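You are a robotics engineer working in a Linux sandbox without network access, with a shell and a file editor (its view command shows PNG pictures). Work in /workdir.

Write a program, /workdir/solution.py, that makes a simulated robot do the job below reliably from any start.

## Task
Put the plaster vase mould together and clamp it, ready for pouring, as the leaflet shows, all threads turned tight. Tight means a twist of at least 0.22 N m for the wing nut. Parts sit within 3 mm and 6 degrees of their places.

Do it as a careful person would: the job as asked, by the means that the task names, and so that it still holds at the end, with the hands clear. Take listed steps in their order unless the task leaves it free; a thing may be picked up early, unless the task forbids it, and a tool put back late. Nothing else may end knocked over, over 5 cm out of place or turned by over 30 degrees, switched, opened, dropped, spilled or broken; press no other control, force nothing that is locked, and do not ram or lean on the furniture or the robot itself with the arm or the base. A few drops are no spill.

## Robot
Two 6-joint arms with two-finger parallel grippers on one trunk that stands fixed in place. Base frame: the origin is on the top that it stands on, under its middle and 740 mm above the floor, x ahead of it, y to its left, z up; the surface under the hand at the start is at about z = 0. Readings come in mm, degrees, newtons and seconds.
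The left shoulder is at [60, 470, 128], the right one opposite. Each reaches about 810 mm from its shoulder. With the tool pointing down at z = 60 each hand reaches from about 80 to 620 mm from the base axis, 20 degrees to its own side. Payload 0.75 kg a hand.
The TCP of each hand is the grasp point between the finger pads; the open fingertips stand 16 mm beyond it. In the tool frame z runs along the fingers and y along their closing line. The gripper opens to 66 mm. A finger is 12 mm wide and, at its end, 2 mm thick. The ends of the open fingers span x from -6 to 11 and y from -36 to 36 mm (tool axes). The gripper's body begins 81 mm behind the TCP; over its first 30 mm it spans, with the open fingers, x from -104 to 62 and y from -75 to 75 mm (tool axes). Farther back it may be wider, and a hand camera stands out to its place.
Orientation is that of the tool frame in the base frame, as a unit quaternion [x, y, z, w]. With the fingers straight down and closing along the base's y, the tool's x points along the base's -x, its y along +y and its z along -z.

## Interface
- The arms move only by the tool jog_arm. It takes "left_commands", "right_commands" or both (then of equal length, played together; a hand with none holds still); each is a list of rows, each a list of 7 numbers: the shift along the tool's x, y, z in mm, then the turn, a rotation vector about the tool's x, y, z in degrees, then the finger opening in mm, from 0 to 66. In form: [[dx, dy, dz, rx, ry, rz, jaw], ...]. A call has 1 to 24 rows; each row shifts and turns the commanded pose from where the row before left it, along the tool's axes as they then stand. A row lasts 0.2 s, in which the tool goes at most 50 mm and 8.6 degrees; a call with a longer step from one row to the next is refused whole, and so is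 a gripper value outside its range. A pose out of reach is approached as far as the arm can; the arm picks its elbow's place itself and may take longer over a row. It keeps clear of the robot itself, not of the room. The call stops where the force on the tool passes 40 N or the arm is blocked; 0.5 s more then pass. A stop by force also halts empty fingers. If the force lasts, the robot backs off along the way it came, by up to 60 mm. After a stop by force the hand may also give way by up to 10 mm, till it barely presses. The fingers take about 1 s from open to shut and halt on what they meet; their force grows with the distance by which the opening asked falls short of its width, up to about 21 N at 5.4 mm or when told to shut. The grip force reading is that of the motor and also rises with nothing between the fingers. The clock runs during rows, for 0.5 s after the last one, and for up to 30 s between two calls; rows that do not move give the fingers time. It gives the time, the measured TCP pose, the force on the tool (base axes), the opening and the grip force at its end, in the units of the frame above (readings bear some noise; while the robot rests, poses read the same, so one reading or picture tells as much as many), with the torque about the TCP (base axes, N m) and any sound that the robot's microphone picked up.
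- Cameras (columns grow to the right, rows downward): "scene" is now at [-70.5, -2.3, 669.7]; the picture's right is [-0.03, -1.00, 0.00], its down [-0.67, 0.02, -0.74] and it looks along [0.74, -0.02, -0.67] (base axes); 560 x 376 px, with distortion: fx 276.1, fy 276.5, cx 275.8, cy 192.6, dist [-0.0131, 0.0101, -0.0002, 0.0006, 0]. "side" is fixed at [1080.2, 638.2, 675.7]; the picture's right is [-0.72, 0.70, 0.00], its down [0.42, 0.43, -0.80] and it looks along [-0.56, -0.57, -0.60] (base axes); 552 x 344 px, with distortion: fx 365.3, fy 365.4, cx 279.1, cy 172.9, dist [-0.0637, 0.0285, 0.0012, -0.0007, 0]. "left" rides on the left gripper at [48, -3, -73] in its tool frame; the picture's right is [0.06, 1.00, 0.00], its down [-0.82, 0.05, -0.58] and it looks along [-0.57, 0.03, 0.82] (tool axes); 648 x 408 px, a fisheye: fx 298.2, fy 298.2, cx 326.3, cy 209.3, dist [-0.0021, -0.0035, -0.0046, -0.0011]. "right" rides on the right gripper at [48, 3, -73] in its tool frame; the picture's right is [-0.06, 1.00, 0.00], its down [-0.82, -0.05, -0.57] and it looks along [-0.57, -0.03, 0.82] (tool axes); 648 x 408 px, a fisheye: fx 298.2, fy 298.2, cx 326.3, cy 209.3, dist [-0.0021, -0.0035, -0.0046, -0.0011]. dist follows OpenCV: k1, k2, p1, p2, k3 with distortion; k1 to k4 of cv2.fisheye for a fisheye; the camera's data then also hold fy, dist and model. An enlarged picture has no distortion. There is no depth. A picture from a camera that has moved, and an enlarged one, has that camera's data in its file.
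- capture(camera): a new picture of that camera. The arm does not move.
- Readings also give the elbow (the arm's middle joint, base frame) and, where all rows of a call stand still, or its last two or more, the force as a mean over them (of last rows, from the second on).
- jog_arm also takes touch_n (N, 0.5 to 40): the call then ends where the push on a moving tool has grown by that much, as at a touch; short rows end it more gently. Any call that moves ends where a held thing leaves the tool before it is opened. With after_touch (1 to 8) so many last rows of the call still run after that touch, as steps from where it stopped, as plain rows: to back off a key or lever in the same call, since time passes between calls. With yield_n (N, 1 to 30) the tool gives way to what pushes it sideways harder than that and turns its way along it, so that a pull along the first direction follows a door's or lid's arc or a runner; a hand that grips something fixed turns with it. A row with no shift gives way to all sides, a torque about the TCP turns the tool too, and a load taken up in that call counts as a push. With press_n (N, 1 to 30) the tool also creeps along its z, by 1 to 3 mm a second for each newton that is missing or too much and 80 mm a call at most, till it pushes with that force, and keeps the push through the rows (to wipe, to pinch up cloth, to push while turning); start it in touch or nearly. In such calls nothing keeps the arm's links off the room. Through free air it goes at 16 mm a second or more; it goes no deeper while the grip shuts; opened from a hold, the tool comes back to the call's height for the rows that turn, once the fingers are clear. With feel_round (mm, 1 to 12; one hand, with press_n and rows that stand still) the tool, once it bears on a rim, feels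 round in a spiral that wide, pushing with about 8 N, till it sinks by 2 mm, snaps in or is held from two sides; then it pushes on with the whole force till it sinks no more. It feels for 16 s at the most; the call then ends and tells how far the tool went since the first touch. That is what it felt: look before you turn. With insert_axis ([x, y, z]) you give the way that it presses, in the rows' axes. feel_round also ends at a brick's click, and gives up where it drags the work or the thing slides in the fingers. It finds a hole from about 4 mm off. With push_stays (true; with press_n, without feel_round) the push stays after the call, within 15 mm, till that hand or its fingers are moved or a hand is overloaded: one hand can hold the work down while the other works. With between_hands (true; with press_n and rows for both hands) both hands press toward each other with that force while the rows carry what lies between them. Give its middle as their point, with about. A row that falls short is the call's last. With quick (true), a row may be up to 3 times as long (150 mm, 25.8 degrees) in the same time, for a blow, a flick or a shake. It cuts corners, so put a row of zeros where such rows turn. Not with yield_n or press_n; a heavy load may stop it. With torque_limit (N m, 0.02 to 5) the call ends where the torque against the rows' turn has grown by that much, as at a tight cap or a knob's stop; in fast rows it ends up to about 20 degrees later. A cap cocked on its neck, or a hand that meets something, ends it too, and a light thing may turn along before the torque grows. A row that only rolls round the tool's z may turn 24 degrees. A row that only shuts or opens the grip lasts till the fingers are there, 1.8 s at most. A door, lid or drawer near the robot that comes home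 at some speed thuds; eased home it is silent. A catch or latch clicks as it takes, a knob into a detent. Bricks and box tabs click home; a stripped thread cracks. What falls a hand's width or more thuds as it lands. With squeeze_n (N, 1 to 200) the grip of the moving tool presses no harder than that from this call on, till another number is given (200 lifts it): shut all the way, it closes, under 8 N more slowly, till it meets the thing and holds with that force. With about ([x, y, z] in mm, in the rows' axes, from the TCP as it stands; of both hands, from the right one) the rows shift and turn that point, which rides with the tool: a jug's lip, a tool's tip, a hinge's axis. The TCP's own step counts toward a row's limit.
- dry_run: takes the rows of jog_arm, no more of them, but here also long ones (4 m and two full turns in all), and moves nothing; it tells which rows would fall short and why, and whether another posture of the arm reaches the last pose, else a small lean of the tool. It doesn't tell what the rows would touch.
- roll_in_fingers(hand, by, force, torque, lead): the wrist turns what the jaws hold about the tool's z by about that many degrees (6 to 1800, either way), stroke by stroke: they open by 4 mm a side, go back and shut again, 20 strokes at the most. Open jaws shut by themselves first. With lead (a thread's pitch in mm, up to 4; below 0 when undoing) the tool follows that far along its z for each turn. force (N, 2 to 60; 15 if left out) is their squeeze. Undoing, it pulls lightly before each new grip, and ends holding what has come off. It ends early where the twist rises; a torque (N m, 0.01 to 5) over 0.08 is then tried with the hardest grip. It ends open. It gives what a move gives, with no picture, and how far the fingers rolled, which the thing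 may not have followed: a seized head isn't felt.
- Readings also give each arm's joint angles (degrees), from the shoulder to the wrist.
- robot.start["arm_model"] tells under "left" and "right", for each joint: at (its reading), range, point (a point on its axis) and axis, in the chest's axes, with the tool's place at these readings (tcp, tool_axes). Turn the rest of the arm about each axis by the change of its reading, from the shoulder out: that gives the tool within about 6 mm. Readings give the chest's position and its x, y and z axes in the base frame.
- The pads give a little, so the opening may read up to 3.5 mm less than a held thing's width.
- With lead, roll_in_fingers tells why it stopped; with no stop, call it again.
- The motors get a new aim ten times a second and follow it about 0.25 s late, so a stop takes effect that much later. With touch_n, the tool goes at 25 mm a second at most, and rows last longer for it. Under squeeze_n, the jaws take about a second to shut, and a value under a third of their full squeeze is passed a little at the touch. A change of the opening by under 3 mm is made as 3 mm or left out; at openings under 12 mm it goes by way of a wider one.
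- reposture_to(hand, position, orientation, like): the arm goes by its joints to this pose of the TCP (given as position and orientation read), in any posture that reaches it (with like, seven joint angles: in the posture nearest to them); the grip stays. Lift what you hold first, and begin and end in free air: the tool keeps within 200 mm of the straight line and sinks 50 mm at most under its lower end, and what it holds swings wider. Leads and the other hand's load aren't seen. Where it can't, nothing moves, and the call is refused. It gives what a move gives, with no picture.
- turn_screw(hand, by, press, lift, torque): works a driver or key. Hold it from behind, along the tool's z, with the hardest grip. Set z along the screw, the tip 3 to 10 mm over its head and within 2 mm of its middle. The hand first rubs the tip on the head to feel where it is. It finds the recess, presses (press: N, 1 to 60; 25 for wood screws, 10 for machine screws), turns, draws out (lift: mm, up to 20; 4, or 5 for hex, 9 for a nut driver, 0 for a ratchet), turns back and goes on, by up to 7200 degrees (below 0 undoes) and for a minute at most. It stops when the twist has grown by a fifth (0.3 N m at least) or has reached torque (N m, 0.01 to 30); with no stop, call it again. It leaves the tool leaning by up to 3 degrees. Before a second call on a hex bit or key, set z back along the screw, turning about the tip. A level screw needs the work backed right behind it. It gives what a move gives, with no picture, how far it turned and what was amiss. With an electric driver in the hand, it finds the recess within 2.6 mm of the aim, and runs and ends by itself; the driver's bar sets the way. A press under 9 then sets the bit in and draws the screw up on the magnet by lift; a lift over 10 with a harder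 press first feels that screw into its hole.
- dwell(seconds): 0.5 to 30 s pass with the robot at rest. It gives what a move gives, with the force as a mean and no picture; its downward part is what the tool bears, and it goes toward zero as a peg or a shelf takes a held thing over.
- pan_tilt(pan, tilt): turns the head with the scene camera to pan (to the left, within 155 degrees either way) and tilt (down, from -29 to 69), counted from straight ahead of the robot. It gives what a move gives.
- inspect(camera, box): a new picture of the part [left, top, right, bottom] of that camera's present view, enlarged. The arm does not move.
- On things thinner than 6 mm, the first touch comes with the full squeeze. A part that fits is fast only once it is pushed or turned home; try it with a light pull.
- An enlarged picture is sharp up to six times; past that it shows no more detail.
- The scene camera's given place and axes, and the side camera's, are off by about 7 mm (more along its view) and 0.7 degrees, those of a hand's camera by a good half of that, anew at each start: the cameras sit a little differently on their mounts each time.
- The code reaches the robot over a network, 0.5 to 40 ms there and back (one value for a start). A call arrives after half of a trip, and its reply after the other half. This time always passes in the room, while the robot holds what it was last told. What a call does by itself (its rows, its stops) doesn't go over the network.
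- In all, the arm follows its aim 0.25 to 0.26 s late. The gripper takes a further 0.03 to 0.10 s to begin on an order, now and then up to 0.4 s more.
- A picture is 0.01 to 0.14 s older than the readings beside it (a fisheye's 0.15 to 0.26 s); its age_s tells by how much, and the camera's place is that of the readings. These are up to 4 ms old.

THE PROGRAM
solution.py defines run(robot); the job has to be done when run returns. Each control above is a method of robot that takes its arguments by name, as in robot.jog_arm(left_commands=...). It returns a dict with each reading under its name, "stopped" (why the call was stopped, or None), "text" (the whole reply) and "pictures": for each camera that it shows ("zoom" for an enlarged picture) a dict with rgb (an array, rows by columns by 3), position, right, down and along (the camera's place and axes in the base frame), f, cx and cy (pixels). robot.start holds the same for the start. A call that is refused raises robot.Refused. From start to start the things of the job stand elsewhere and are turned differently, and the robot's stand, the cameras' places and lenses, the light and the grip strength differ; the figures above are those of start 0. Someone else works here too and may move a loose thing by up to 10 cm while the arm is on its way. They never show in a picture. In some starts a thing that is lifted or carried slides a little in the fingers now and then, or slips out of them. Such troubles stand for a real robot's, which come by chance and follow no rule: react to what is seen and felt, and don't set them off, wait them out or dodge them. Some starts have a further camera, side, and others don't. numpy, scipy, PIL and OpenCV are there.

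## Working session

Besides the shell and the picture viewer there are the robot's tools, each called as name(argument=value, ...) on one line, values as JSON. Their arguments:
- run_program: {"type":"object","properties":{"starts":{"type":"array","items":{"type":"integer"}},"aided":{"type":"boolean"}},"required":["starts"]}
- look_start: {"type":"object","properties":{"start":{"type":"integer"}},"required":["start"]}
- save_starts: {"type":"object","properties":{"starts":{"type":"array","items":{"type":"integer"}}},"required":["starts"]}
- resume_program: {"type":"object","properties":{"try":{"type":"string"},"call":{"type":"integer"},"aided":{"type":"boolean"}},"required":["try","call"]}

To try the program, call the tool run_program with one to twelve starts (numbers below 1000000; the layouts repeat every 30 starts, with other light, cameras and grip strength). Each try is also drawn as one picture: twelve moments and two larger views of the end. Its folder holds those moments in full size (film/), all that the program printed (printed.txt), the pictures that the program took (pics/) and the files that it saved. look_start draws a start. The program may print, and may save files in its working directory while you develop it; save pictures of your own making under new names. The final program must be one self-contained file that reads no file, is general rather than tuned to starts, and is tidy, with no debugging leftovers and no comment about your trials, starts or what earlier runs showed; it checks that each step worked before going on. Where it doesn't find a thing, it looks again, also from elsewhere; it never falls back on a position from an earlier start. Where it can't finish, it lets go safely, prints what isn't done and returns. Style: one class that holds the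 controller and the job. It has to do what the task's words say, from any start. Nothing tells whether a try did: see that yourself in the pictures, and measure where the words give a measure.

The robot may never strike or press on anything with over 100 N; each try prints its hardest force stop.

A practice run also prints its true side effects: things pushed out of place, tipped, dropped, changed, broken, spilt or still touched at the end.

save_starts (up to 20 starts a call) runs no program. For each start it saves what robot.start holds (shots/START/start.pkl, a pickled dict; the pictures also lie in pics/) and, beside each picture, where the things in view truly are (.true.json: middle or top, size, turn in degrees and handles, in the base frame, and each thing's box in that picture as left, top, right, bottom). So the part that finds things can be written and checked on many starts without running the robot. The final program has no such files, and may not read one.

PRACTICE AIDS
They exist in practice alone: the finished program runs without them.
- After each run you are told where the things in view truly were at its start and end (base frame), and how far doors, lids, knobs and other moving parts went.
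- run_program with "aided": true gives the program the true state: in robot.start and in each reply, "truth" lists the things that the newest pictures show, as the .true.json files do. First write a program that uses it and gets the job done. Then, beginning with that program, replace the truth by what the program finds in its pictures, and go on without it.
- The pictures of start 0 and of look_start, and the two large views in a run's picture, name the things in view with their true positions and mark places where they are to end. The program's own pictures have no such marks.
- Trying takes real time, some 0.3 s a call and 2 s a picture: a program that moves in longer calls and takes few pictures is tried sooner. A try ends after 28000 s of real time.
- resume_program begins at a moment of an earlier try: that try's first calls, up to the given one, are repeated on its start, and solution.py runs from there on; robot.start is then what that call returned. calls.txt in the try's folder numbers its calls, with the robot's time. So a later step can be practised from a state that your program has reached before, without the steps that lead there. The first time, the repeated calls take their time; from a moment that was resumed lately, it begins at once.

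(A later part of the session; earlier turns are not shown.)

```bash
cd /workdir; ls; ls src dev tools; for f in src/*.py; do echo "#### $f"; cat $f; done
```

```text
dev
pics
runs
shots
solution.py
src
start0
tools
view
dev:
cal_base.py
cal_finger.py
cal_parts.py
ex.py
kin.py
t1.py
t2.py
t3.py

src:
00_head.py
10_geom.py
20_mesh.py
30_arm.py
40_vision.py

tools:
lay.py
lib.py
mkex.sh
mont.py
plot.py
#### src/00_head.py
"""Puts the plaster vase mould together and clamps it, as the leaflet shows."""
from types import SimpleNamespace as Record

import cv2
import numpy as np
from numpy import radians as rad
from numpy.linalg import norm
from scipy.spatial.transform import Rotation

UP = np.array([0.0, 0.0, 1.0])


#### src/10_geom.py
# ---------------------------------------------------------------- frames (mm, radians, 4 x 4 poses)

def rot(axis, angle):
    """Rotation matrix about an axis, given as 'x', 'y', 'z' or a unit vector."""
    if isinstance(axis, str):
        axis = np.eye(3)["xyz".index(axis)]
    return cv2.Rodrigues(np.asarray(axis, float) * angle)[0]


def pose(R=None, p=(0, 0, 0)):
    T = np.eye(4)
    T[:3, 3] = p
    if R is not None:
        T[:3, :3] = R
    return T


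def inv(T):
    return pose(T[:3, :3].T, -T[:3, :3].T @ T[:3, 3])


def apply(T, points):
    return np.asarray(points, float) @ T[:3, :3].T + T[:3, 3]


def unit(v):
    return v / np.maximum(norm(v, axis=-1, keepdims=True), 1e-9)


def rotvec(R):
    return Rotation.from_matrix(R).as_rotvec()


def nudged(T, d):
    """T shifted by d[:3] and turned about its own origin by d[3:], both in the outer axes."""
    return pose(cv2.Rodrigues(np.asarray(d[3:], float))[0] @ T[:3, :3], T[:3, 3] + d[:3])


def offset(T, origin):
    """The nudge that takes origin to T."""
    return np.r_[T[:3, 3] - origin[:3, 3], rotvec(T[:3, :3] @ origin[:3, :3].T)]


def shifted(T, shift):
    return pose(T[:3, :3], T[:3, 3] + shift)


def raised(T, height):
    return shifted(T, UP * height)


def yawed(angle, p=(0, 0, 0)):
    return pose(rot("z", angle), p)


def yaw_of(T):
    return np.arctan2(T[1, 0], T[0, 0])


def lean_of(T):
    """Angle between the pose's z and the vertical."""
    return np.arccos(np.clip(T[2, 2], -1, 1))


def wrapped(angle, period=2 * np.pi):
    return (angle + period / 2) % period - period / 2

#### src/20_mesh.py

# ---------------------------------------------------------------- meshes

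def loft(rings, caps=True):
    """Triangles that join equally long, anticlockwise rings of points, from the bottom up."""
    rings = np.asarray(rings, float)
    count, n = rings.shape[:2]
    faces = []
    for k in range(count - 1):
        for i in range(n):
            a, b = k * n + i, k * n + (i + 1) % n
            faces += [(a, b, b + n), (a, b + n, a + n)]
    for i in range(n // 2 - 1 if caps else 0):
        j, top = n - 1 - i, (count - 1) * n
        faces += [(i, j, i + 1), (i + 1, j, j - 1), (top + i, top + i + 1, top + j), (top + i + 1, top + j - 1, top + j)]
    return rings.reshape(-1, 3), np.array(faces)


def arc(radius, z, angles):
    return np.c_[radius * np.cos(angles), radius * np.sin(angles), np.full(len(angles), z)]


def lathe(profile, n=32, at=(0, 0, 0), caps=True):
    """Body of revolution from (radius, z) pairs."""
    angles = np.arange(n) * 2 * np.pi / n
    return loft([arc(r, z, angles) + at for r, z in profile], caps)


def prism(outline, bottom, top):
    return loft([[(x, y, z) for x, y in outline] for z in (bottom, top)])


def block(low, high):
    return prism([(low[0], low[1]), (high[0], low[1]), (high[0], high[1]), (low[0], high[1])], low[2], high[2])


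def placed(T, piece):
    return apply(T, piece[0]), piece[1]


def mesh(*pieces, plain=()):
    """Joins pieces to a mesh that knows its edges. Pieces in plain hide things but give no edges to fit."""
    every = [*pieces, *plain]
    starts = np.cumsum([0] + [len(points) for points, _ in every])
    points = np.vstack([points for points, _ in every])
    faces = np.vstack([faces + start for (_, faces), start in zip(every, starts)])
    corners = points[faces]
    normals = unit(np.cross(corners[:, 1] - corners[:, 0], corners[:, 2] - corners[:, 0]))
    beside = {}
    for k, face in enumerate(faces.tolist()):
        for a, b in zip(face, face[1:] + face[:1]):
            if a < starts[len(pieces)]:
                beside.setdefault((min(a, b), max(a, b)), []).append(k)
    edges = np.array(list(beside), int).reshape(-1, 2)
    pairs = np.array([(k[0], k[-1]) for k in beside.values()], int).reshape(-1, 2)
    bend = np.sum(normals[pairs[:, 0]] * normals[pairs[:, 1]], axis=1)
    sharp = (bend < np.cos(rad(35))) | (pairs[:, 0] == pairs[:, 1])
    middle = (points.min(0) + points.max(0)) / 2
    return Record(points=points, faces=faces, normals=normals, edges=edges, pairs=pairs, sharp=sharp,
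                  middle=middle, radius=norm(points - middle, axis=1).max())

#### src/30_arm.py


# ---------------------------------------------------------------- the arms' kinematics

HANDS = ("left", "right")
SHOULDER = {"left": np.array([59.9, 469.9, 128.0]), "right": np.array([59.9, -470.1, 128.0])}
UPPER_ARM, FOREARM, WRIST = np.array([59.55, 0.0, 300.0]), 300.0, 199.7
JOINT_SIGNS = {"left": np.array([-1, 1, 1, -1, 1, -1]), "right": np.ones(6)}
DOWNWARD = np.diag([-1.0, 1.0, -1.0])


def turns(axis, angles):
    """Poses that turn about the axis 0, 1 or 2 by an array of angles."""
    angles = np.asarray(angles, float)
    T = np.tile(np.eye(4), (*angles.shape, 1, 1))
    i, j = (axis + 1) % 3, (axis + 2) % 3
    T[..., i, i] = T[..., j, j] = np.cos(angles)
    T[..., j, i], T[..., i, j] = np.sin(angles), -np.sin(angles)
    return T


def links(hand, q):
    """Poses of the elbow, the wrist and the tool at the joint angles q."""
    elbow = pose(None, SHOULDER[hand]) @ turns(2, q[0]) @ turns(1, q[1]) @ pose(None, UPPER_ARM)
    wrist = elbow @ turns(1, q[2] - np.pi / 2) @ pose(None, (FOREARM, 0, 0))
    tool = wrist @ turns(0, q[3]) @ turns(1, q[4]) @ turns(0, q[5]) @ pose(None, (WRIST, 0, 0)) @ turns(1, np.pi / 2)
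    return elbow, wrist, tool


def tool_at(hand, q):
    return links(hand, q)[2]


def joints_for(hand, T):
    """Joint angles for one tool pose or an array of them, with the arm stretched where it is too short."""
    wrist = T[..., :3, 3] - T[..., :3, 2] * WRIST - SHOULDER[hand]
    upper, bend = norm(UPPER_ARM), np.arctan2(UPPER_ARM[0], UPPER_ARM[2])
    span = np.clip(norm(wrist, axis=-1), 30, upper + FOREARM - 1e-6)
    waist = np.arctan2(wrist[..., 1], wrist[..., 0])
    shoulder = (np.arctan2(norm(wrist[..., :2], axis=-1), wrist[..., 2]) - bend
                - np.arccos((upper ** 2 + span ** 2 - FOREARM ** 2) / (2 * upper * span)))
    elbow = np.pi + bend - np.arccos((upper ** 2 + FOREARM ** 2 - span ** 2) / (2 * upper * FOREARM))
    M = turns(1, np.pi / 2 - shoulder - elbow) @ turns(2, -waist) @ T @ turns(1, -np.pi / 2)
    return np.stack([waist, shoulder, elbow, np.arctan2(M[..., 1, 0], -M[..., 2, 0]),
                     np.arccos(np.clip(M[..., 0, 0], -1, 1)), np.arctan2(M[..., 0, 1], M[..., 0, 2])], axis=-1)


def pointing(hand, p, roll=0.0, tilt=0.0):
    """A tool pose at p, tilted away from the shoulder; at no roll the camera is on the shoulder's side."""
    away = np.arctan2(*(p - SHOULDER[hand])[1::-1])
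    return pose(rot("z", away) @ rot("y", -tilt) @ DOWNWARD @ rot("z", roll), p)


def read_joints(reading, hand):
    """Joint angles from a reading: the orientation from its joints, the place from its finer TCP position."""
    q = rad(np.delete(reading[hand + "_joint angles"], 2)) * JOINT_SIGNS[hand]
    return joints_for(hand, pose(tool_at(hand, q)[:3, :3], reading[hand + "_position"]))
#### src/40_vision.py

# ---------------------------------------------------------------- pictures

def view_of(picture):
    """A picture with its camera: pose (camera to base frame), lens and a log image for finding edges."""
    axes = np.c_[picture["right"], picture["down"], picture["along"]]
    u, _, v = np.linalg.svd(axes)
    rgb = np.asarray(picture["rgb"], np.float32)
    smooth = cv2.GaussianBlur(rgb, (0, 0), 0.8)
    return Record(pose=pose(u @ v, picture["position"]), rgb=smooth, log=np.log(smooth + 20),
                  size=np.array(rgb.shape[1::-1]), f=np.array([picture["f"], picture.get("fy", picture["f"])]),
                  centre=np.array([picture["cx"], picture["cy"]]), model=picture.get("model"),
                  dist=picture.get("dist"), masks={})


def project(view, points):
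    """Pixels of points in the base frame."""
    p = apply(inv(view.pose), points)
    if view.model == "fisheye":
        r = np.maximum(norm(p[..., :2], axis=-1), 1e-9)
        t = np.arctan2(r, p[..., 2])
        flat = p[..., :2] * (t * np.polyval([*view.dist[::-1], 1], np.minimum(t, 1.3) ** 2) / r)[..., None]
    else:
        flat = p[..., :2] / np.maximum(p[..., 2:], 1.0)
        if view.model == "radial":
            r2 = np.minimum(np.sum(flat ** 2, axis=-1, keepdims=True), 2.0)
            flat = flat * (1 + view.dist[0] * r2 + view.dist[1] * r2 ** 2)
    return flat * view.f + view.centre


def on_plane(view, pixels, z):
    """Where the rays through pixels of an undistorted view meet the height z."""
    flat = (np.asarray(pixels, float) - view.centre) / view.f
    rays = np.concatenate([flat, np.ones_like(flat[..., :1])], axis=-1) @ view.pose[:3, :3].T
    return view.pose[:3, 3] + rays * (z - view.pose[2, 3]) / np.minimum(rays[..., 2:], -1e-3)


def in_view(view, pixels, margin=2):
    return np.all((pixels >= margin) & (pixels <= view.size - 1 - margin), axis=-1)


def sample(image, pixels):
    """Bilinear values of an image at a two-dimensional array of pixels."""
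    return cv2.remap(image, pixels.astype(np.float32), None, cv2.INTER_LINEAR, borderMode=cv2.BORDER_REPLICATE)


def hidden(eye, points, bodies, slack=1.0):
    """Which points are hidden from the eye by bodies, a list of (mesh, pose)."""
    rays = points - eye
    reach = norm(rays, axis=1)
    rays = (rays / reach[:, None]).astype(np.float32)
    result = np.zeros(len(points), bool)
    for body, T in bodies:
        middle = apply(T, body.middle) - eye
        near = np.flatnonzero(~result & (norm(np.cross(rays, middle), axis=1) < body.radius))
        if not len(near):
            continue
        corners = (apply(T, body.points) - eye)[body.faces]
        normals = body.normals @ T[:3, :3].T
        height = np.sum(normals * corners[:, 0], axis=1)
        front = height < 0
        corners, normals, height = corners[front], normals[front], height[front]
        inside = np.ones((len(near), len(corners)), bool)
        for i in range(3):
            inside &= rays[near] @ np.cross(corners[:, i], corners[:, i - 2]).T.astype(np.float32) <= 0
        ray, face = np.nonzero(inside)
        depth = height[face] / np.minimum(np.sum(rays[near[ray]] * normals[face], axis=1), -1e-9)
        result[near[ray[depth < reach[near[ray]] - slack]]] = True
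    return result


def edge_points(view, body, T, others=(), count=260):
    """Evenly spread points on the edges that show: (points, their edges' directions, whether on the outline)."""
    eye = view.pose[:3, 3]
    facing = np.sum(body.normals * (apply(inv(T), eye) - body.points[body.faces[:, 0]]), axis=1) > 0
    a, b = facing[body.pairs].T
    chosen = np.flatnonzero((a != b) | (body.sharp & a))
    ends = body.points[body.edges[chosen]]
    pixels = np.clip(project(view, apply(T, ends)), -0.3 * view.size, 1.3 * view.size)
    run = np.r_[0, np.cumsum(norm(pixels[:, 1] - pixels[:, 0], axis=1) + 1e-6)]
    spots = np.arange(0.5, count) * run[-1] / count
    k = np.searchsorted(run, spots) - 1
    part = ((spots - run[k]) / (run[k + 1] - run[k]))[:, None]
    points = ends[k, 0] * (1 - part) + ends[k, 1] * part
    along = unit(ends[k, 1] - ends[k, 0])
    world = apply(T, points)
    keep = in_view(view, project(view, world), 4) & (apply(inv(view.pose), world)[:, 2] > 10)
    keep[keep] = ~hidden(eye, world[keep], [(body, T), *others], 2.5)
    return Record(points=points[keep], along=along[keep], outline=(a != b)[chosen][k][keep],
                  edge=chosen[k][keep], part=part[keep], share=keep.mean())


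def edge_frames(view, T, found):
    """Pixels of edge points and the unit normals of their edges in the picture."""
    pixels = project(view, apply(T, found.points))
    tangents = unit(project(view, apply(T, found.points + 0.2 * found.along)) - pixels)
    return pixels, np.c_[-tangents[:, 1], tangents[:, 0]]


def nearest_steps(view, pixels, normals, span):
    """For each pixel: the distance along its normal to the likeliest step in colour, and a weight for it."""
    steps = np.arange(-span - 2, span + 3)
    line = pixels[:, None] + steps[None, :, None] * normals[:, None]
    side = np.c_[normals[:, 1], -normals[:, 0]][:, None]
    profile = sum(sample(view.log, line + k * side) for k in (-2, -1, 0, 1, 2)) / 5
    slope = norm(profile[:, 2:] - profile[:, :-2], axis=2)
    left, mid, right = slope[:, :-2], slope[:, 1:-1], slope[:, 2:]
    strength = np.where((mid >= left) & (mid > right), mid, 0)
    merit = strength / (strength + 0.15) * np.exp(-(steps[2:-2] / span) ** 2)
    best = (np.arange(len(pixels)), merit.argmax(1))
    fine = 0.5 * (left - right)[best] / np.minimum((left - 2 * mid + right)[best], -1e-6)
    return steps[2:-2][best[1]] + np.clip(fine, -0.5, 0.5), np.clip((strength[best] - 0.02) / 0.1, 0, 1)


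def pixel_motion(view, T, points, normals):
    """How far each edge point moves along its normal for each component of a nudge of T."""
    world = apply(T, points)
    here = project(view, world)
    pull = np.stack([np.sum((project(view, world + 0.1 * e) - here) * normals, axis=1) / 0.1 for e in np.eye(3)], 1)
    return np.c_[pull, np.cross(world - T[:3, 3], pull)]


def fit(views, body, T, spread, others=(), spans=(12, 8, 5, 3, 2), prior=None, count=260):
    """Moves the pose T until the body's edges lie on those in the views.

    spread is how far (mm, radians) the six parts of a nudge may be expected to take the pose from prior.
    Gives the pose, the share of visible edge that was matched, and the share of edge that is visible.
    """
    prior = T if prior is None else prior
    stiffness = np.diag(1 / np.asarray(spread, float) ** 2)
    result = Record(pose=T, score=0.0, share=0.0, certainty=stiffness)
    for span in spans:
        rows, gaps, weights, shares = [], [], [], []
        for view in views:
            found = edge_points(view, body, T, [*others, *getattr(view, "blockers", ())], count)
            if len(found.points) > 8:
                pixels, normals = edge_frames(view, T, found)
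                gap, weight = nearest_steps(view, pixels, normals, span)
                rows.append(pixel_motion(view, T, found.points, normals))
                gaps.append(gap)
                weights.append(weight)
                shares.append(found.share)
        if not rows:
            return Record(pose=T, score=0.0, share=0.0, certainty=stiffness)
        J, gap, weight = np.vstack(rows), np.concatenate(gaps), np.concatenate(weights)
        step, away = np.zeros(6), offset(T, prior)
        for scale in np.geomspace(span, max(span / 4, 0.7), 6):
            w = weight / (1 + ((gap - J @ step) / scale) ** 2) ** 2 / (3 * max(scale, 1.0) ** 2) * 260 / count
            certainty = J.T @ (J * w[:, None]) + stiffness
            step = np.linalg.solve(certainty, J.T @ (w * gap) - stiffness @ away)
        T = nudged(T, step)
        score = np.mean(np.sqrt(weight) * np.exp(-((gap - J @ step) / 1.5) ** 2))
        result = Record(pose=T, score=score, share=max(shares), certainty=certainty)
    return result


def edge_maps(view, blur):
    """For eight directions of the normal: how near each pixel lies to an edge that runs that way."""
    key = ("edges", blur)
    if key not in view.masks:
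        gx, gy = (cv2.Sobel(view.log, cv2.CV_32F, *d, scale=0.25) for d in ((1, 0), (0, 1)))
        xx, yy, xy = (gx * gx).sum(2), (gy * gy).sum(2), (gx * gy).sum(2)
        strength = np.clip((np.sqrt(xx + yy) - 0.04) / 0.15, 0, 1)
        angle = 0.5 * np.arctan2(2 * xy, xx - yy)
        disc = cv2.getStructuringElement(cv2.MORPH_ELLIPSE, (blur | 1, blur | 1))
        maps = []
        for k in range(8):
            spread = cv2.GaussianBlur(cv2.dilate(strength * np.cos(angle - k * np.pi / 8) ** 8, disc), (0, 0), blur / 2)
            maps.append(spread - 0.6 * cv2.blur(spread, (8 * blur, 8 * blur)))
        view.masks[key] = np.array(maps)
    return view.masks[key]


def slide(view, body, guesses, reach, others=(), keep=4, blur=5):
    """Slides each guessed pose level over the view by up to reach (mm); the best placings, best first."""
    maps, results = edge_maps(view, blur), []
    for T in guesses:
        found = edge_points(view, body, T, others, 140)
        if len(found.points) < 20:
            continue
        pixels, normals = edge_frames(view, T, found)
        bins = np.round(np.arctan2(normals[:, 1], normals[:, 0]) * 8 / np.pi).astype(int) % 8
        world = apply(T, found.points)
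        motion = np.stack([project(view, world + e) - pixels for e in np.eye(3)[:2]], 1)
        pitch = max(0.7 * blur / norm(motion, axis=2).mean(), reach / 22)
        grid = np.mgrid[-reach:reach + 1e-3:pitch, -reach:reach + 1e-3:pitch].reshape(2, -1).T
        grid = grid[norm(grid, axis=1) <= reach * 1.05]
        spots = np.clip(pixels[:, None] + grid @ motion, 0, view.size - 1).round().astype(int)
        score = maps[bins[:, None], spots[..., 1], spots[..., 0]].mean(0)
        results.append((score.max(), shifted(T, [*grid[score.argmax()], 0])))
    results.sort(key=lambda r: -r[0])
    return [T for _, T in results[:keep]]
```

```bash
cd /workdir; for f in tools/lib.py tools/lay.py tools/mont.py dev/cal_parts.py dev/cal_base.py dev/cal_finger.py dev/t3.py; do echo "#### $f"; cat $f; done
```

```text
#### tools/lib.py
import glob, pickle, sys, json, os
sys.path.insert(0,'/workdir/tools')
from mont import mont
_src=''.join(open(f).read() for f in sorted(glob.glob('/workdir/src/*.py')))
open('/tmp/_lib_src.py','w').write(_src)
exec(compile(_src,'/tmp/_lib_src.py','exec'))
np.set_printoptions(precision=2, suppress=True, linewidth=200)
def draw(view, items, img=None, scale=1, others=()):
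    im=cv2.resize(np.clip(view.rgb,0,255).astype(np.uint8)[...,::-1].copy(),None,fx=scale,fy=scale,interpolation=cv2.INTER_CUBIC) if img is None else img
    for k,(b,T) in enumerate(items):
        e=edge_points(view,b,T,[*others,*getattr(view,'blockers',())],500)
        for p,o in zip(project(view,apply(T,e.points)),e.outline):
            cv2.circle(im,tuple(int(round(((x+.5)*scale-.5)*16)) for x in p),12,(0,255,0) if o else (255,0,255),-1,cv2.LINE_AA,4)
    return im
def calib(make, P, names, obs, iters=8, spread=(30,30,30,.2,.2,.2), span=4, verbose=True):
    "joint fit of shape parameters and a pose per observation; obs: list of [view, T]"
    for it in range(iters):
        m=make(P); dm=[]
        for n in names:
            Q=dict(P); Q[n]+=0.05; dm.append((make(Q).points-m.points)/0.05)
        N=len(names); H=np.zeros((N+6*len(obs),)*2); g=np.zeros(len(H)); sc=[]
        for k,o in enumerate(obs):
            v,T=o[:2]
            e=edge_points(v,m,T,getattr(v,'blockers',()),900); px,nr=edge_frames(v,T,e); gap,w=nearest_steps(v,px,nr,span)
            J=pixel_motion(v,T,e.points,nr); ed=m.edges[e.edge]
            S=np.stack([np.sum(((d[ed[:,0]]*(1-e.part)+d[ed[:,1]]*e.part)@T[:3,:3].T)*J[:,:3],1) for d in dm],1)
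            sc.append(np.mean(np.sqrt(w)*np.exp(-(gap/1.5)**2)))
            w=w/(1+(gap/(span/2.5))**2)**2
            A=np.c_[S,J]; ix=np.r_[np.arange(N),N+6*k+np.arange(6)]
            H[np.ix_(ix,ix)]+=A.T@(A*w[:,None]); g[ix]+=A.T@(w*gap)
        H+=np.diag(np.r_[np.ones(N)*3,np.tile(1/np.array(spread)**2,len(obs))])
        d=np.linalg.solve(H,g)
        for n,x in zip(names,d): P[n]+=x
        for k,o in enumerate(obs): o[1]=nudged(o[1],d[N+6*k:N+6*k+6])
    if verbose: print({n:round(float(P[n]),2) for n in names}, np.round(sc,2))
    return P
def rectify(view,T,u0,u1,v0,v1,s=6,grid=10):
    "picture of the plane z=0 of frame T"
    u,v=np.meshgrid(np.arange(u0,u1,1/s),np.arange(v1,v0,-1/s))
    im=np.clip(sample(view.rgb,project(view,apply(T,np.dstack([u,v,0*u])))),0,255).astype(np.uint8)[...,::-1].copy()
    for x in np.arange(np.ceil(u0/grid)*grid,u1,grid):
        for y in np.arange(np.ceil(v0/grid)*grid,v1,grid):
            cv2.drawMarker(im,(int((x-u0)*s),int((v1-y)*s)),(0,0,255) if x==0 or y==0 else (255,0,0),0,5,1)
    return im
#### tools/lay.py
import json,glob,pickle
import numpy as np, cv2
for s in range(30):
    th={}
    st=pickle.load(open(f'shots/{s}/start.pkl','rb'))
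    t=json.load(open(f'shots/{s}/pics/000_scene.true.json'))['things']
    print(s, list(st['pictures']), st['head pan, tilt'], st['pictures']['scene']['position'], st['left_position'], st['right_position'])
    print('   ', '; '.join(f"{x['name'].split()[-1]} {x['centre'][0]:.0f},{x['centre'][1]:.0f},{x['centre'][2]:.0f} y{x['yaw']:.0f}" + (f" t{x['tilt']}" if x['tilt'] else '') for x in t))
    if s<30: print('   ', sorted(set((x['name'].split()[-1],tuple(x['size'])) for x in t)))
#### tools/mont.py
import sys, cv2, numpy as np
def mont(files, out, cols=2, scale=1.0):
    ims=[cv2.imread(f) if isinstance(f,str) else f for f in files]
    ims=[cv2.resize(i,None,fx=scale,fy=scale,interpolation=cv2.INTER_CUBIC if scale>1 else cv2.INTER_AREA) for i in ims]
    h=max(i.shape[0] for i in ims); w=max(i.shape[1] for i in ims)
    rows=(len(ims)+cols-1)//cols
    M=np.zeros((rows*h,cols*w,3),np.uint8)
    for k,i in enumerate(ims):
        M[k//cols*h:k//cols*h+i.shape[0],k%cols*w:k%cols*w+i.shape[1]]=i
    cv2.imwrite(out,M)
if __name__=='__main__':
    mont(sys.argv[4:], sys.argv[1], int(sys.argv[2]), float(sys.argv[3]))
#### dev/cal_parts.py
import sys; sys.path.insert(0,'/workdir/tools'); sys.path.insert(0,'/workdir/dev')
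from lib import *
def side(P):
    g=P.get; rings=[]
    u=np.linspace(-1,1,13); fl=np.abs(np.sin((u+1)*1.5*np.pi))
    for z,R,r in ((0,g('R0'),g('r0')),(g('zl')-8,g('R0'),g('r1')),(g('zl'),g('R0'),g('r2')),(g('zl')+.01,g('R1'),g('r2')),(g('zl')+12,g('R1'),g('r3')),(70-g('ch'),g('R1'),g('r4')),(70,g('R2'),g('r5'))):
        rings.append(np.vstack([arc(R,z,u*(np.pi/4-g('gap')/R)),arc(r+g('fl')*fl,z,-u*(np.pi/4-g('gap')/r))]))
    pcs=[loft(rings),lathe([(g('s0'),70),(g('s1'),76)],12,(g('sr'),0,0))]
    for s in (-1,1):
        a=rad(s*g('ka')); pcs.append(lathe([(g('k0')-.3,-.05),(g('k0'),-.04)],16,(g('kr')*np.cos(a),g('kr')*np.sin(a),0),caps=False))
    return mesh(*pcs)
PS=dict(R0=51,R1=48,R2=46.5,zl=34,ch=3,r0=22,r1=25,r2=26,r3=24,r4=21,r5=21,fl=1.5,gap=.2,s0=5,s1=3,sr=36,ka=23,kr=39,k0=5.7)
def nut(P):
    g=P.get
    w=prism([(g('a0'),g('a1')),(g('b0'),g('b1')),(g('c0'),g('c1')),(g('d0'),g('d1')),(g('e0'),g('e1')),((g('e0')+g('a0'))/2,(g('e1')+g('a1'))/2)],-g('t'),g('t'))
    return mesh(lathe([(g('R'),0),(g('R'),g('H'))],24),lathe([(g('r')+.1,g('H')+.04),(g('r'),g('H')+.05)],16,caps=False),lathe([(g('r'),-.05),(g('r')+.1,-.04)],16,caps=False),*[placed(pose(rot('z',a)@rot('x',np.pi/2)),w) for a in (0,np.pi)])
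PN=dict(R=8.5,H=10,r=4.3,t=1.75,a0=7,a1=2,b0=18,b1=9,c0=21,c1=20,d0=15,d1=22,e0=6.5,e1=10)
def hoop(P):
    g=P.get
    pcs=[lathe([(g('r'),0),(g('R'),0),(g('R'),g('H')),(g('r'),g('H')),(g('r'),0)],48,caps=False)]
    for a in (0,np.pi): pcs.append(placed(yawed(a),block((-g('w'),g('R')-.5,g('l0')),(g('w'),g('L'),g('l1')))))
    return mesh(*pcs)
PH=dict(r=48.5,R=52,H=14,w=6,L=69,l0=0,l1=16)
def collar(P):
    g=P.get
    pcs=[lathe([(g('r'),0),(g('R'),0),(g('R'),g('H')),(g('r'),g('H')),(g('r'),0)],48,caps=False)]
    return mesh(*pcs)
PC=dict(r=20,R=47,H=18)
def funnel(P):
    g=P.get
    return mesh(lathe([(g('r0')-2,0),(g('r0'),0),(g('r1'),g('z1')),(g('r2'),g('z2')),(g('r3'),g('z3')),(27,54),(g('ri'),54),(g('r3')-2.5,g('z3')),(g('r1')-2,g('z1')),(g('r0')-2,0)],32,caps=False))
PF=dict(r0=9,r1=9,z1=14,r2=13,z2=16,r3=27,z3=44,ri=24.5)
def yoke(P):
    g=P.get; c=g('c'); d=g('d')
    pcs=[prism([(-95,-22+d),(-95+c,-22),(95-c,-22),(95,-22+d),(95,22-d),(95-c,22),(-95+c,22),(-95,22-d)],0,10)]
    for x,r in ((0,g('r')),(-g('x'),g('h')),(g('x'),g('h'))): pcs.append(lathe([(r+.1,10.04),(r,10.05)],16,(x,0,0),caps=False))
    return mesh(*pcs)
PY=dict(c=8,d=8,r=11,h=5,x=78)
def centred(m,R,c): 
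    p=m.points@R.T; return pose(R,np.array(c)-(p.min(0)+p.max(0))/2)
def init(v,m,Ts,reach=25,spread=(8,8,8,.05,.05,.06)):
    best=None
    for G in slide(v,m,[raised(T,dz) for T in Ts for dz in (-8,0,8)],reach,keep=6,blur=15):
        r=fit([v],m,G,spread,spans=(30,20,14,10,8,5,3))
        if best is None or r.score>best.score: best=r
    return [v,best.pose]
if __name__=='__main__':
    D=[p for s in (3,9) for p in pickle.load(open(f'runs/010_start{s}/data.pkl','rb'))['pics']]
    V=lambda i:view_of(D[i]['pic']); ims=[]; res={}
    def do(name,mk,P,groups,fixed=()):
        m=mk(P); obs=[init(V(i),m,[centred(m,R,c) for R in Rs]) for ids,Rs,c in groups for i in ids]
        for sp in (20,12,6,4): calib(mk,P,[n for n in P if n not in fixed],obs,span=sp,iters=6,verbose=sp==4,spread=(3,3,3,.02,.02,.02))
        m=mk(P); ims.extend(draw(v,[(m,T)]) for v,T in obs[::max(1,len(obs)//4)][:4]); res[name]=(P,obs)
    Z=lambda a:rot('z',rad(a))
    do('side',side,PS,[(range(7),[Z(-99)],(395,-422,50)),(range(23,29),[Z(a)@rot('y',-np.pi/2) for a in (-1,179)],(226,-340,18))],('R0',))
    do('nut',nut,PN,[(range(7,11),[Z(90)],(405,225,23)),([29],[Z(-161)@rot('x',a) for a in (-np.pi/2,np.pi/2)],(315,60,21))],('R',))
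    do('hoop',hoop,PH,[(range(11,14),[Z(138)],(575,173,20)),(range(30,33),[Z(90)],(533,151,20))],('R',))
    do('collar',collar,PC,[(range(14,17),[Z(24)],(526,371,21)),(range(33,36),[Z(131)],(549,340,21))],('R',))
    do('funnel',funnel,PF,[(range(17,20),[Z(0)],(415,315,41)),(range(36,39),[Z(0)],(418,296,41))])
    do('yoke',yoke,PY,[(range(20,23),[Z(90)],(330,240,29)),(range(39,42),[Z(90)],(333,221,29))])
    mont(ims,'view/a.png',6,0.5); pickle.dump(res,open('/tmp/parts.pkl','wb'))
#### dev/cal_base.py
import sys; sys.path.insert(0,'/workdir/tools')
from lib import *
def zp(run,n):
    p=json.load(open(f'runs/{run}/pics/{n:03d}_zoom.json')); p['rgb']=cv2.imread(f'runs/{run}/pics/{n:03d}_zoom.png')[...,::-1]; return view_of(p)
def make(P):
    g=P.get
    pcs=[block((-100,-65,0),(100,65,g('plate'))), lathe([(g('R'),g('plate')),(g('R'),g('H')-g('ch')),(g('R')-g('ch'),g('H'))],48), lathe([(g('br'),g('H')),(g('br2'),g('H')+g('bh'))],24)]
    for k in range(4):
        for s in (-1,1):
            a=rad(45+90*k+s*g('sa')); pcs.append(lathe([(g('s0'),g('H')),(g('s1'),g('H')+g('sh'))],12,(g('sr')*np.cos(a),g('sr')*np.sin(a),0)))
    for s in (-1,1):
        pcs.append(lathe([(g('rr'),g('plate')),(g('rr'),g('rh'))],16,(s*g('rx'),0,0))); pcs.append(lathe([(g('tr'),g('rh')),(g('tr'),g('top')-1),(g('tr')-.8,g('top'))],16,(s*g('rx'),0,0)))
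    return mesh(*pcs)
P=dict(plate=8,R=50,H=22,ch=.8,br=13,br2=12.5,bh=2,sa=22.5,s0=4.5,s1=3,sh=6,sr=38,rr=6.5,rh=120,rx=75,tr=4,top=138)
if __name__=='__main__':
    T0=yawed(rad(-169),(413,-26,12))
    vs=[zp('004_start0',6),zp('004_start0',8)]
    obs=[]
    for v in vs:
        r=fit([v],make(P),T0,(10,10,10,.02,.02,.03),spans=(20,14,10,8,5,3)); obs.append([v,r.pose]); print(r.score,offset(r.pose,T0))
    calib(make,P,[n for n in P if n not in('ch','top')],obs,span=6,spread=(1,1,1,.002,.002,.01))
    calib(make,P,[n for n in P if n not in('ch','top')],obs,span=3,spread=(1,1,1,.002,.002,.01))
    mont([draw(v,[(make(P),T)],scale=1.5) for v,T in obs],'view/a.png',2)
#### dev/cal_finger.py
import sys; sys.path.insert(0,'/workdir/tools'); sys.path.insert(0,'/workdir/dev')
from lib import *
def cam(p): 
    u,_,v=np.linalg.svd(np.c_[p['right'],p['down'],p['along']]); return pose(u@v,p['position'])
KM={(0,'right'):[2.47,0.52,-6.58,-0.16,0,0.03],(0,'left'):[0.1,1.12,1.68,0.26,0.12,-0.02],(3,'right'):[9.2,0.41,-7.63,0.03,0.1,0.02],(3,'left'):[-3.56,1.98,-1.3,0.18,-0.02,0],(15,'right'):[7.73,2.17,-3.09,0.67,-0.07,-0.05],(15,'left'):[1.39,4.42,-1.13,0.03,0.29,-0.02]}
def fingers(P,w):
    g=P.get; pcs=[]
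    for s in (1,-1):
        rings=[[(x,s*(w/2+y),z) for x,y in ((a,i),(b,j),(b,o),(a,p))[::s]] for z,a,b,i,j,o,p in ((-30,g('a1'),g('b1'),g('i1'),g('j1'),g('o1'),g('o1')),(g('z'),g('a0'),g('b0'),g('i0'),g('j0'),g('o0'),g('o0')))]
        pcs.append(loft(rings))
    m=mesh(*pcs); keep=m.points[m.edges][:,:,2].max(1)>0
    m.edges,m.pairs,m.sharp=m.edges[keep],m.pairs[keep],m.sharp[keep]; return m
P=dict(z=16,a0=-6,b0=6,i0=0,j0=0,o0=2,a1=-22,b1=22,i1=3,j1=3,o1=18)
sets=[]
for s in (0,3,15):
    D=pickle.load(open(f'runs/009_start{s}/data.pkl','rb'))['pics']
    for h in HANDS:
        V=[]
        Ms=[inv(tool_at(h,read_joints(p['read'],h)))@cam(p['pic']) for p in D if p['cam']==h and not p['tag'].startswith('fing')]; M=nudged(Ms[0],np.mean([offset(m,Ms[0]) for m in Ms],0))
        k=KM[s,h]; Mk=nudged(M,np.r_[k[:3],rad(k[3:])])
        for p in D:
            if p['tag'].startswith('fing') and p['cam']==h:
                v=view_of(p['pic']); v.pose=Mk; V.append((v,p['read'][h+'_opening']))
        sets.append([V,np.eye(4),(s,h)])
    del D
P.update(a1=-19,b1=21); names=[n for n in P if n not in ('z','a1','b1')]
for span in (25,25,16,16,10,10,6,6,4,4,3,3):
    N=len(names); H=np.zeros((N+6*len(sets),)*2); g=np.zeros(len(H)); sc=[]
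    for k,(V,T,_) in enumerate(sets):
        ix=np.r_[np.arange(N),N+6*k+np.arange(6)]
        for v,w in V[:3]:
            m=fingers(P,w); dm=[(fingers({**P,n:P[n]+.05},w).points-m.points)/.05 for n in names]
            e=edge_points(v,m,T,(),400); px,nr=edge_frames(v,T,e); gap,wt=nearest_steps(v,px,nr,span); wt=wt*e.outline
            J=pixel_motion(v,T,e.points,nr); ed=m.edges[e.edge]
            S=np.stack([np.sum(((d[ed[:,0]]*(1-e.part)+d[ed[:,1]]*e.part)@T[:3,:3].T)*J[:,:3],1) for d in dm],1)
            sc.append(np.mean((np.sqrt(wt)*np.exp(-(gap/1.5)**2))[e.outline])); wt=wt/(1+(gap/(span/2.5))**2)**2/10
            A=np.c_[S,J]; H[np.ix_(ix,ix)]+=A.T@(A*wt[:,None]); g[ix]+=A.T@(wt*gap)
        K=1/np.array([1,1,1,.004,.004,.01])**2; j=ix[N:]; H[j,j]+=K; g[j]-=K*offset(T,np.eye(4))
    H[np.arange(N),np.arange(N)]+=1
    d=np.linalg.solve(H,g)
    for n,x in zip(names,d): P[n]+=x
    for k,o in enumerate(sets): o[1]=nudged(o[1],d[N+6*k:N+6*k+6])
print({n:round(float(P[n]),2) for n in P}); print(np.round(sc,2))
for V,T,n in sets: o=offset(T,np.eye(4)); print(n,o[:3],np.degrees(o[3:]))
mont([draw(v,[(fingers(P,w),T)]) for V,T,_ in (sets[1],sets[2]) for v,w in V],'view/a.png',4,.7)
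#### dev/t3.py
import pickle
D=rad([.25,.8,.6,.22,.3,.35])
def run(robot):
    log=[]; cmd={}
    def play(Q):
        rows={h:[] for h in Q}
        for h in Q:
            for q in Q[h]:
                T=tool_at(h,q); d=inv(cmd[h])@T; rows[h].append([*map(float,d[:3,3]),*map(float,np.degrees(rotvec(d[:3,:3]))),66]); cmd[h]=T
        for i in range(0,len(rows[h]),24):
            r=robot.jog_arm(**{h+'_commands':rows[h][i:i+24] for h in Q})
            if r['stopped']: print(r['stopped'])
        return r
    def go(q,dith=True):
        q0={h:joints_for(h,cmd[h]) for h in q}; n=int(max(np.abs(q[h]-q0[h]).max() for h in q)/.07)+2
        S=np.array([1,1,-1,1,1,1])
        r=play({h:[q0[h]+(q[h]-q0[h])*i/n for i in range(1,n+1)]+[q[h]+a*S*D for a in ([2,-1.8,1.6,-1.4,1.2,-1,.8,-.6,0] if dith else [0])] for h in q})
        for h in q: log.append((h,q[h],read_joints(r,h)))
    for h in HANDS:
        cmd[h]=raised(tool_at(h,read_joints(robot.start,h)),0)
        r=robot.reposture_to(hand=h,position=[float(x) for x in cmd[h][:3,3]],orientation=[float(x) for x in Rotation.from_matrix(cmd[h][:3,:3]).as_quat()])
        print(h,r['clock'],r['stopped'],offset(tool_at(h,read_joints(r,h)),cmd[h]).round(3))
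    sg={'left':1,'right':-1}
    if robot.start['truth'] and [t for t in robot.start['truth'] if 'base' in t['name']][0]['centre'][0] in (413,541):
        for p,ro,ti in (((400,300,200),0,0),((400,300,200),90,0),((400,300,200),-90,0),((560,300,200),0,20),((650,200,200),0,45),((650,200,200),150,45),((420,470,200),0,45),((300,470,200),0,0),((300,470,200),0,-20),((500,470,250),0,70)):
            go({h:joints_for(h,pointing(h,np.array(p)*[1,sg[h],1.],rad(ro),rad(ti))) for h in HANDS})
    go({h:joints_for(h,pointing(h,np.array([330,620*sg[h],230.]))) for h in HANDS},False)
    r=robot.pan_tilt(pan=0,tilt=52); print(r.keys(), list(r['pictures']))
    r=robot.capture(camera='scene'); print(r.keys()); pics=[r['pictures']['scene']]; truth=r['truth']
    v=view_of(pics[0]); px=project(v,np.array([[x,y,z] for x in (200,680) for y in (-570,560) for z in (0,90)])); lo,hi=px.min(0),px.max(0); print(lo,hi)
    h=int(hi[1]-lo[1]); n=int(np.ceil((hi[0]-lo[0])/(h-8)))
    for x in np.linspace(lo[0],hi[0]-h,n):
        r=robot.inspect(camera='scene',box=[int(x),int(lo[1]),int(x)+h,int(lo[1])+h]); pics.append(r['pictures']['zoom'])
    print(r.keys(),pics[-1]['rgb'].shape,pics[-1]['f'])
    pickle.dump(dict(log=log,pics=pics,truth=truth,start=robot.start['truth']),open('data.pkl','wb'))
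```

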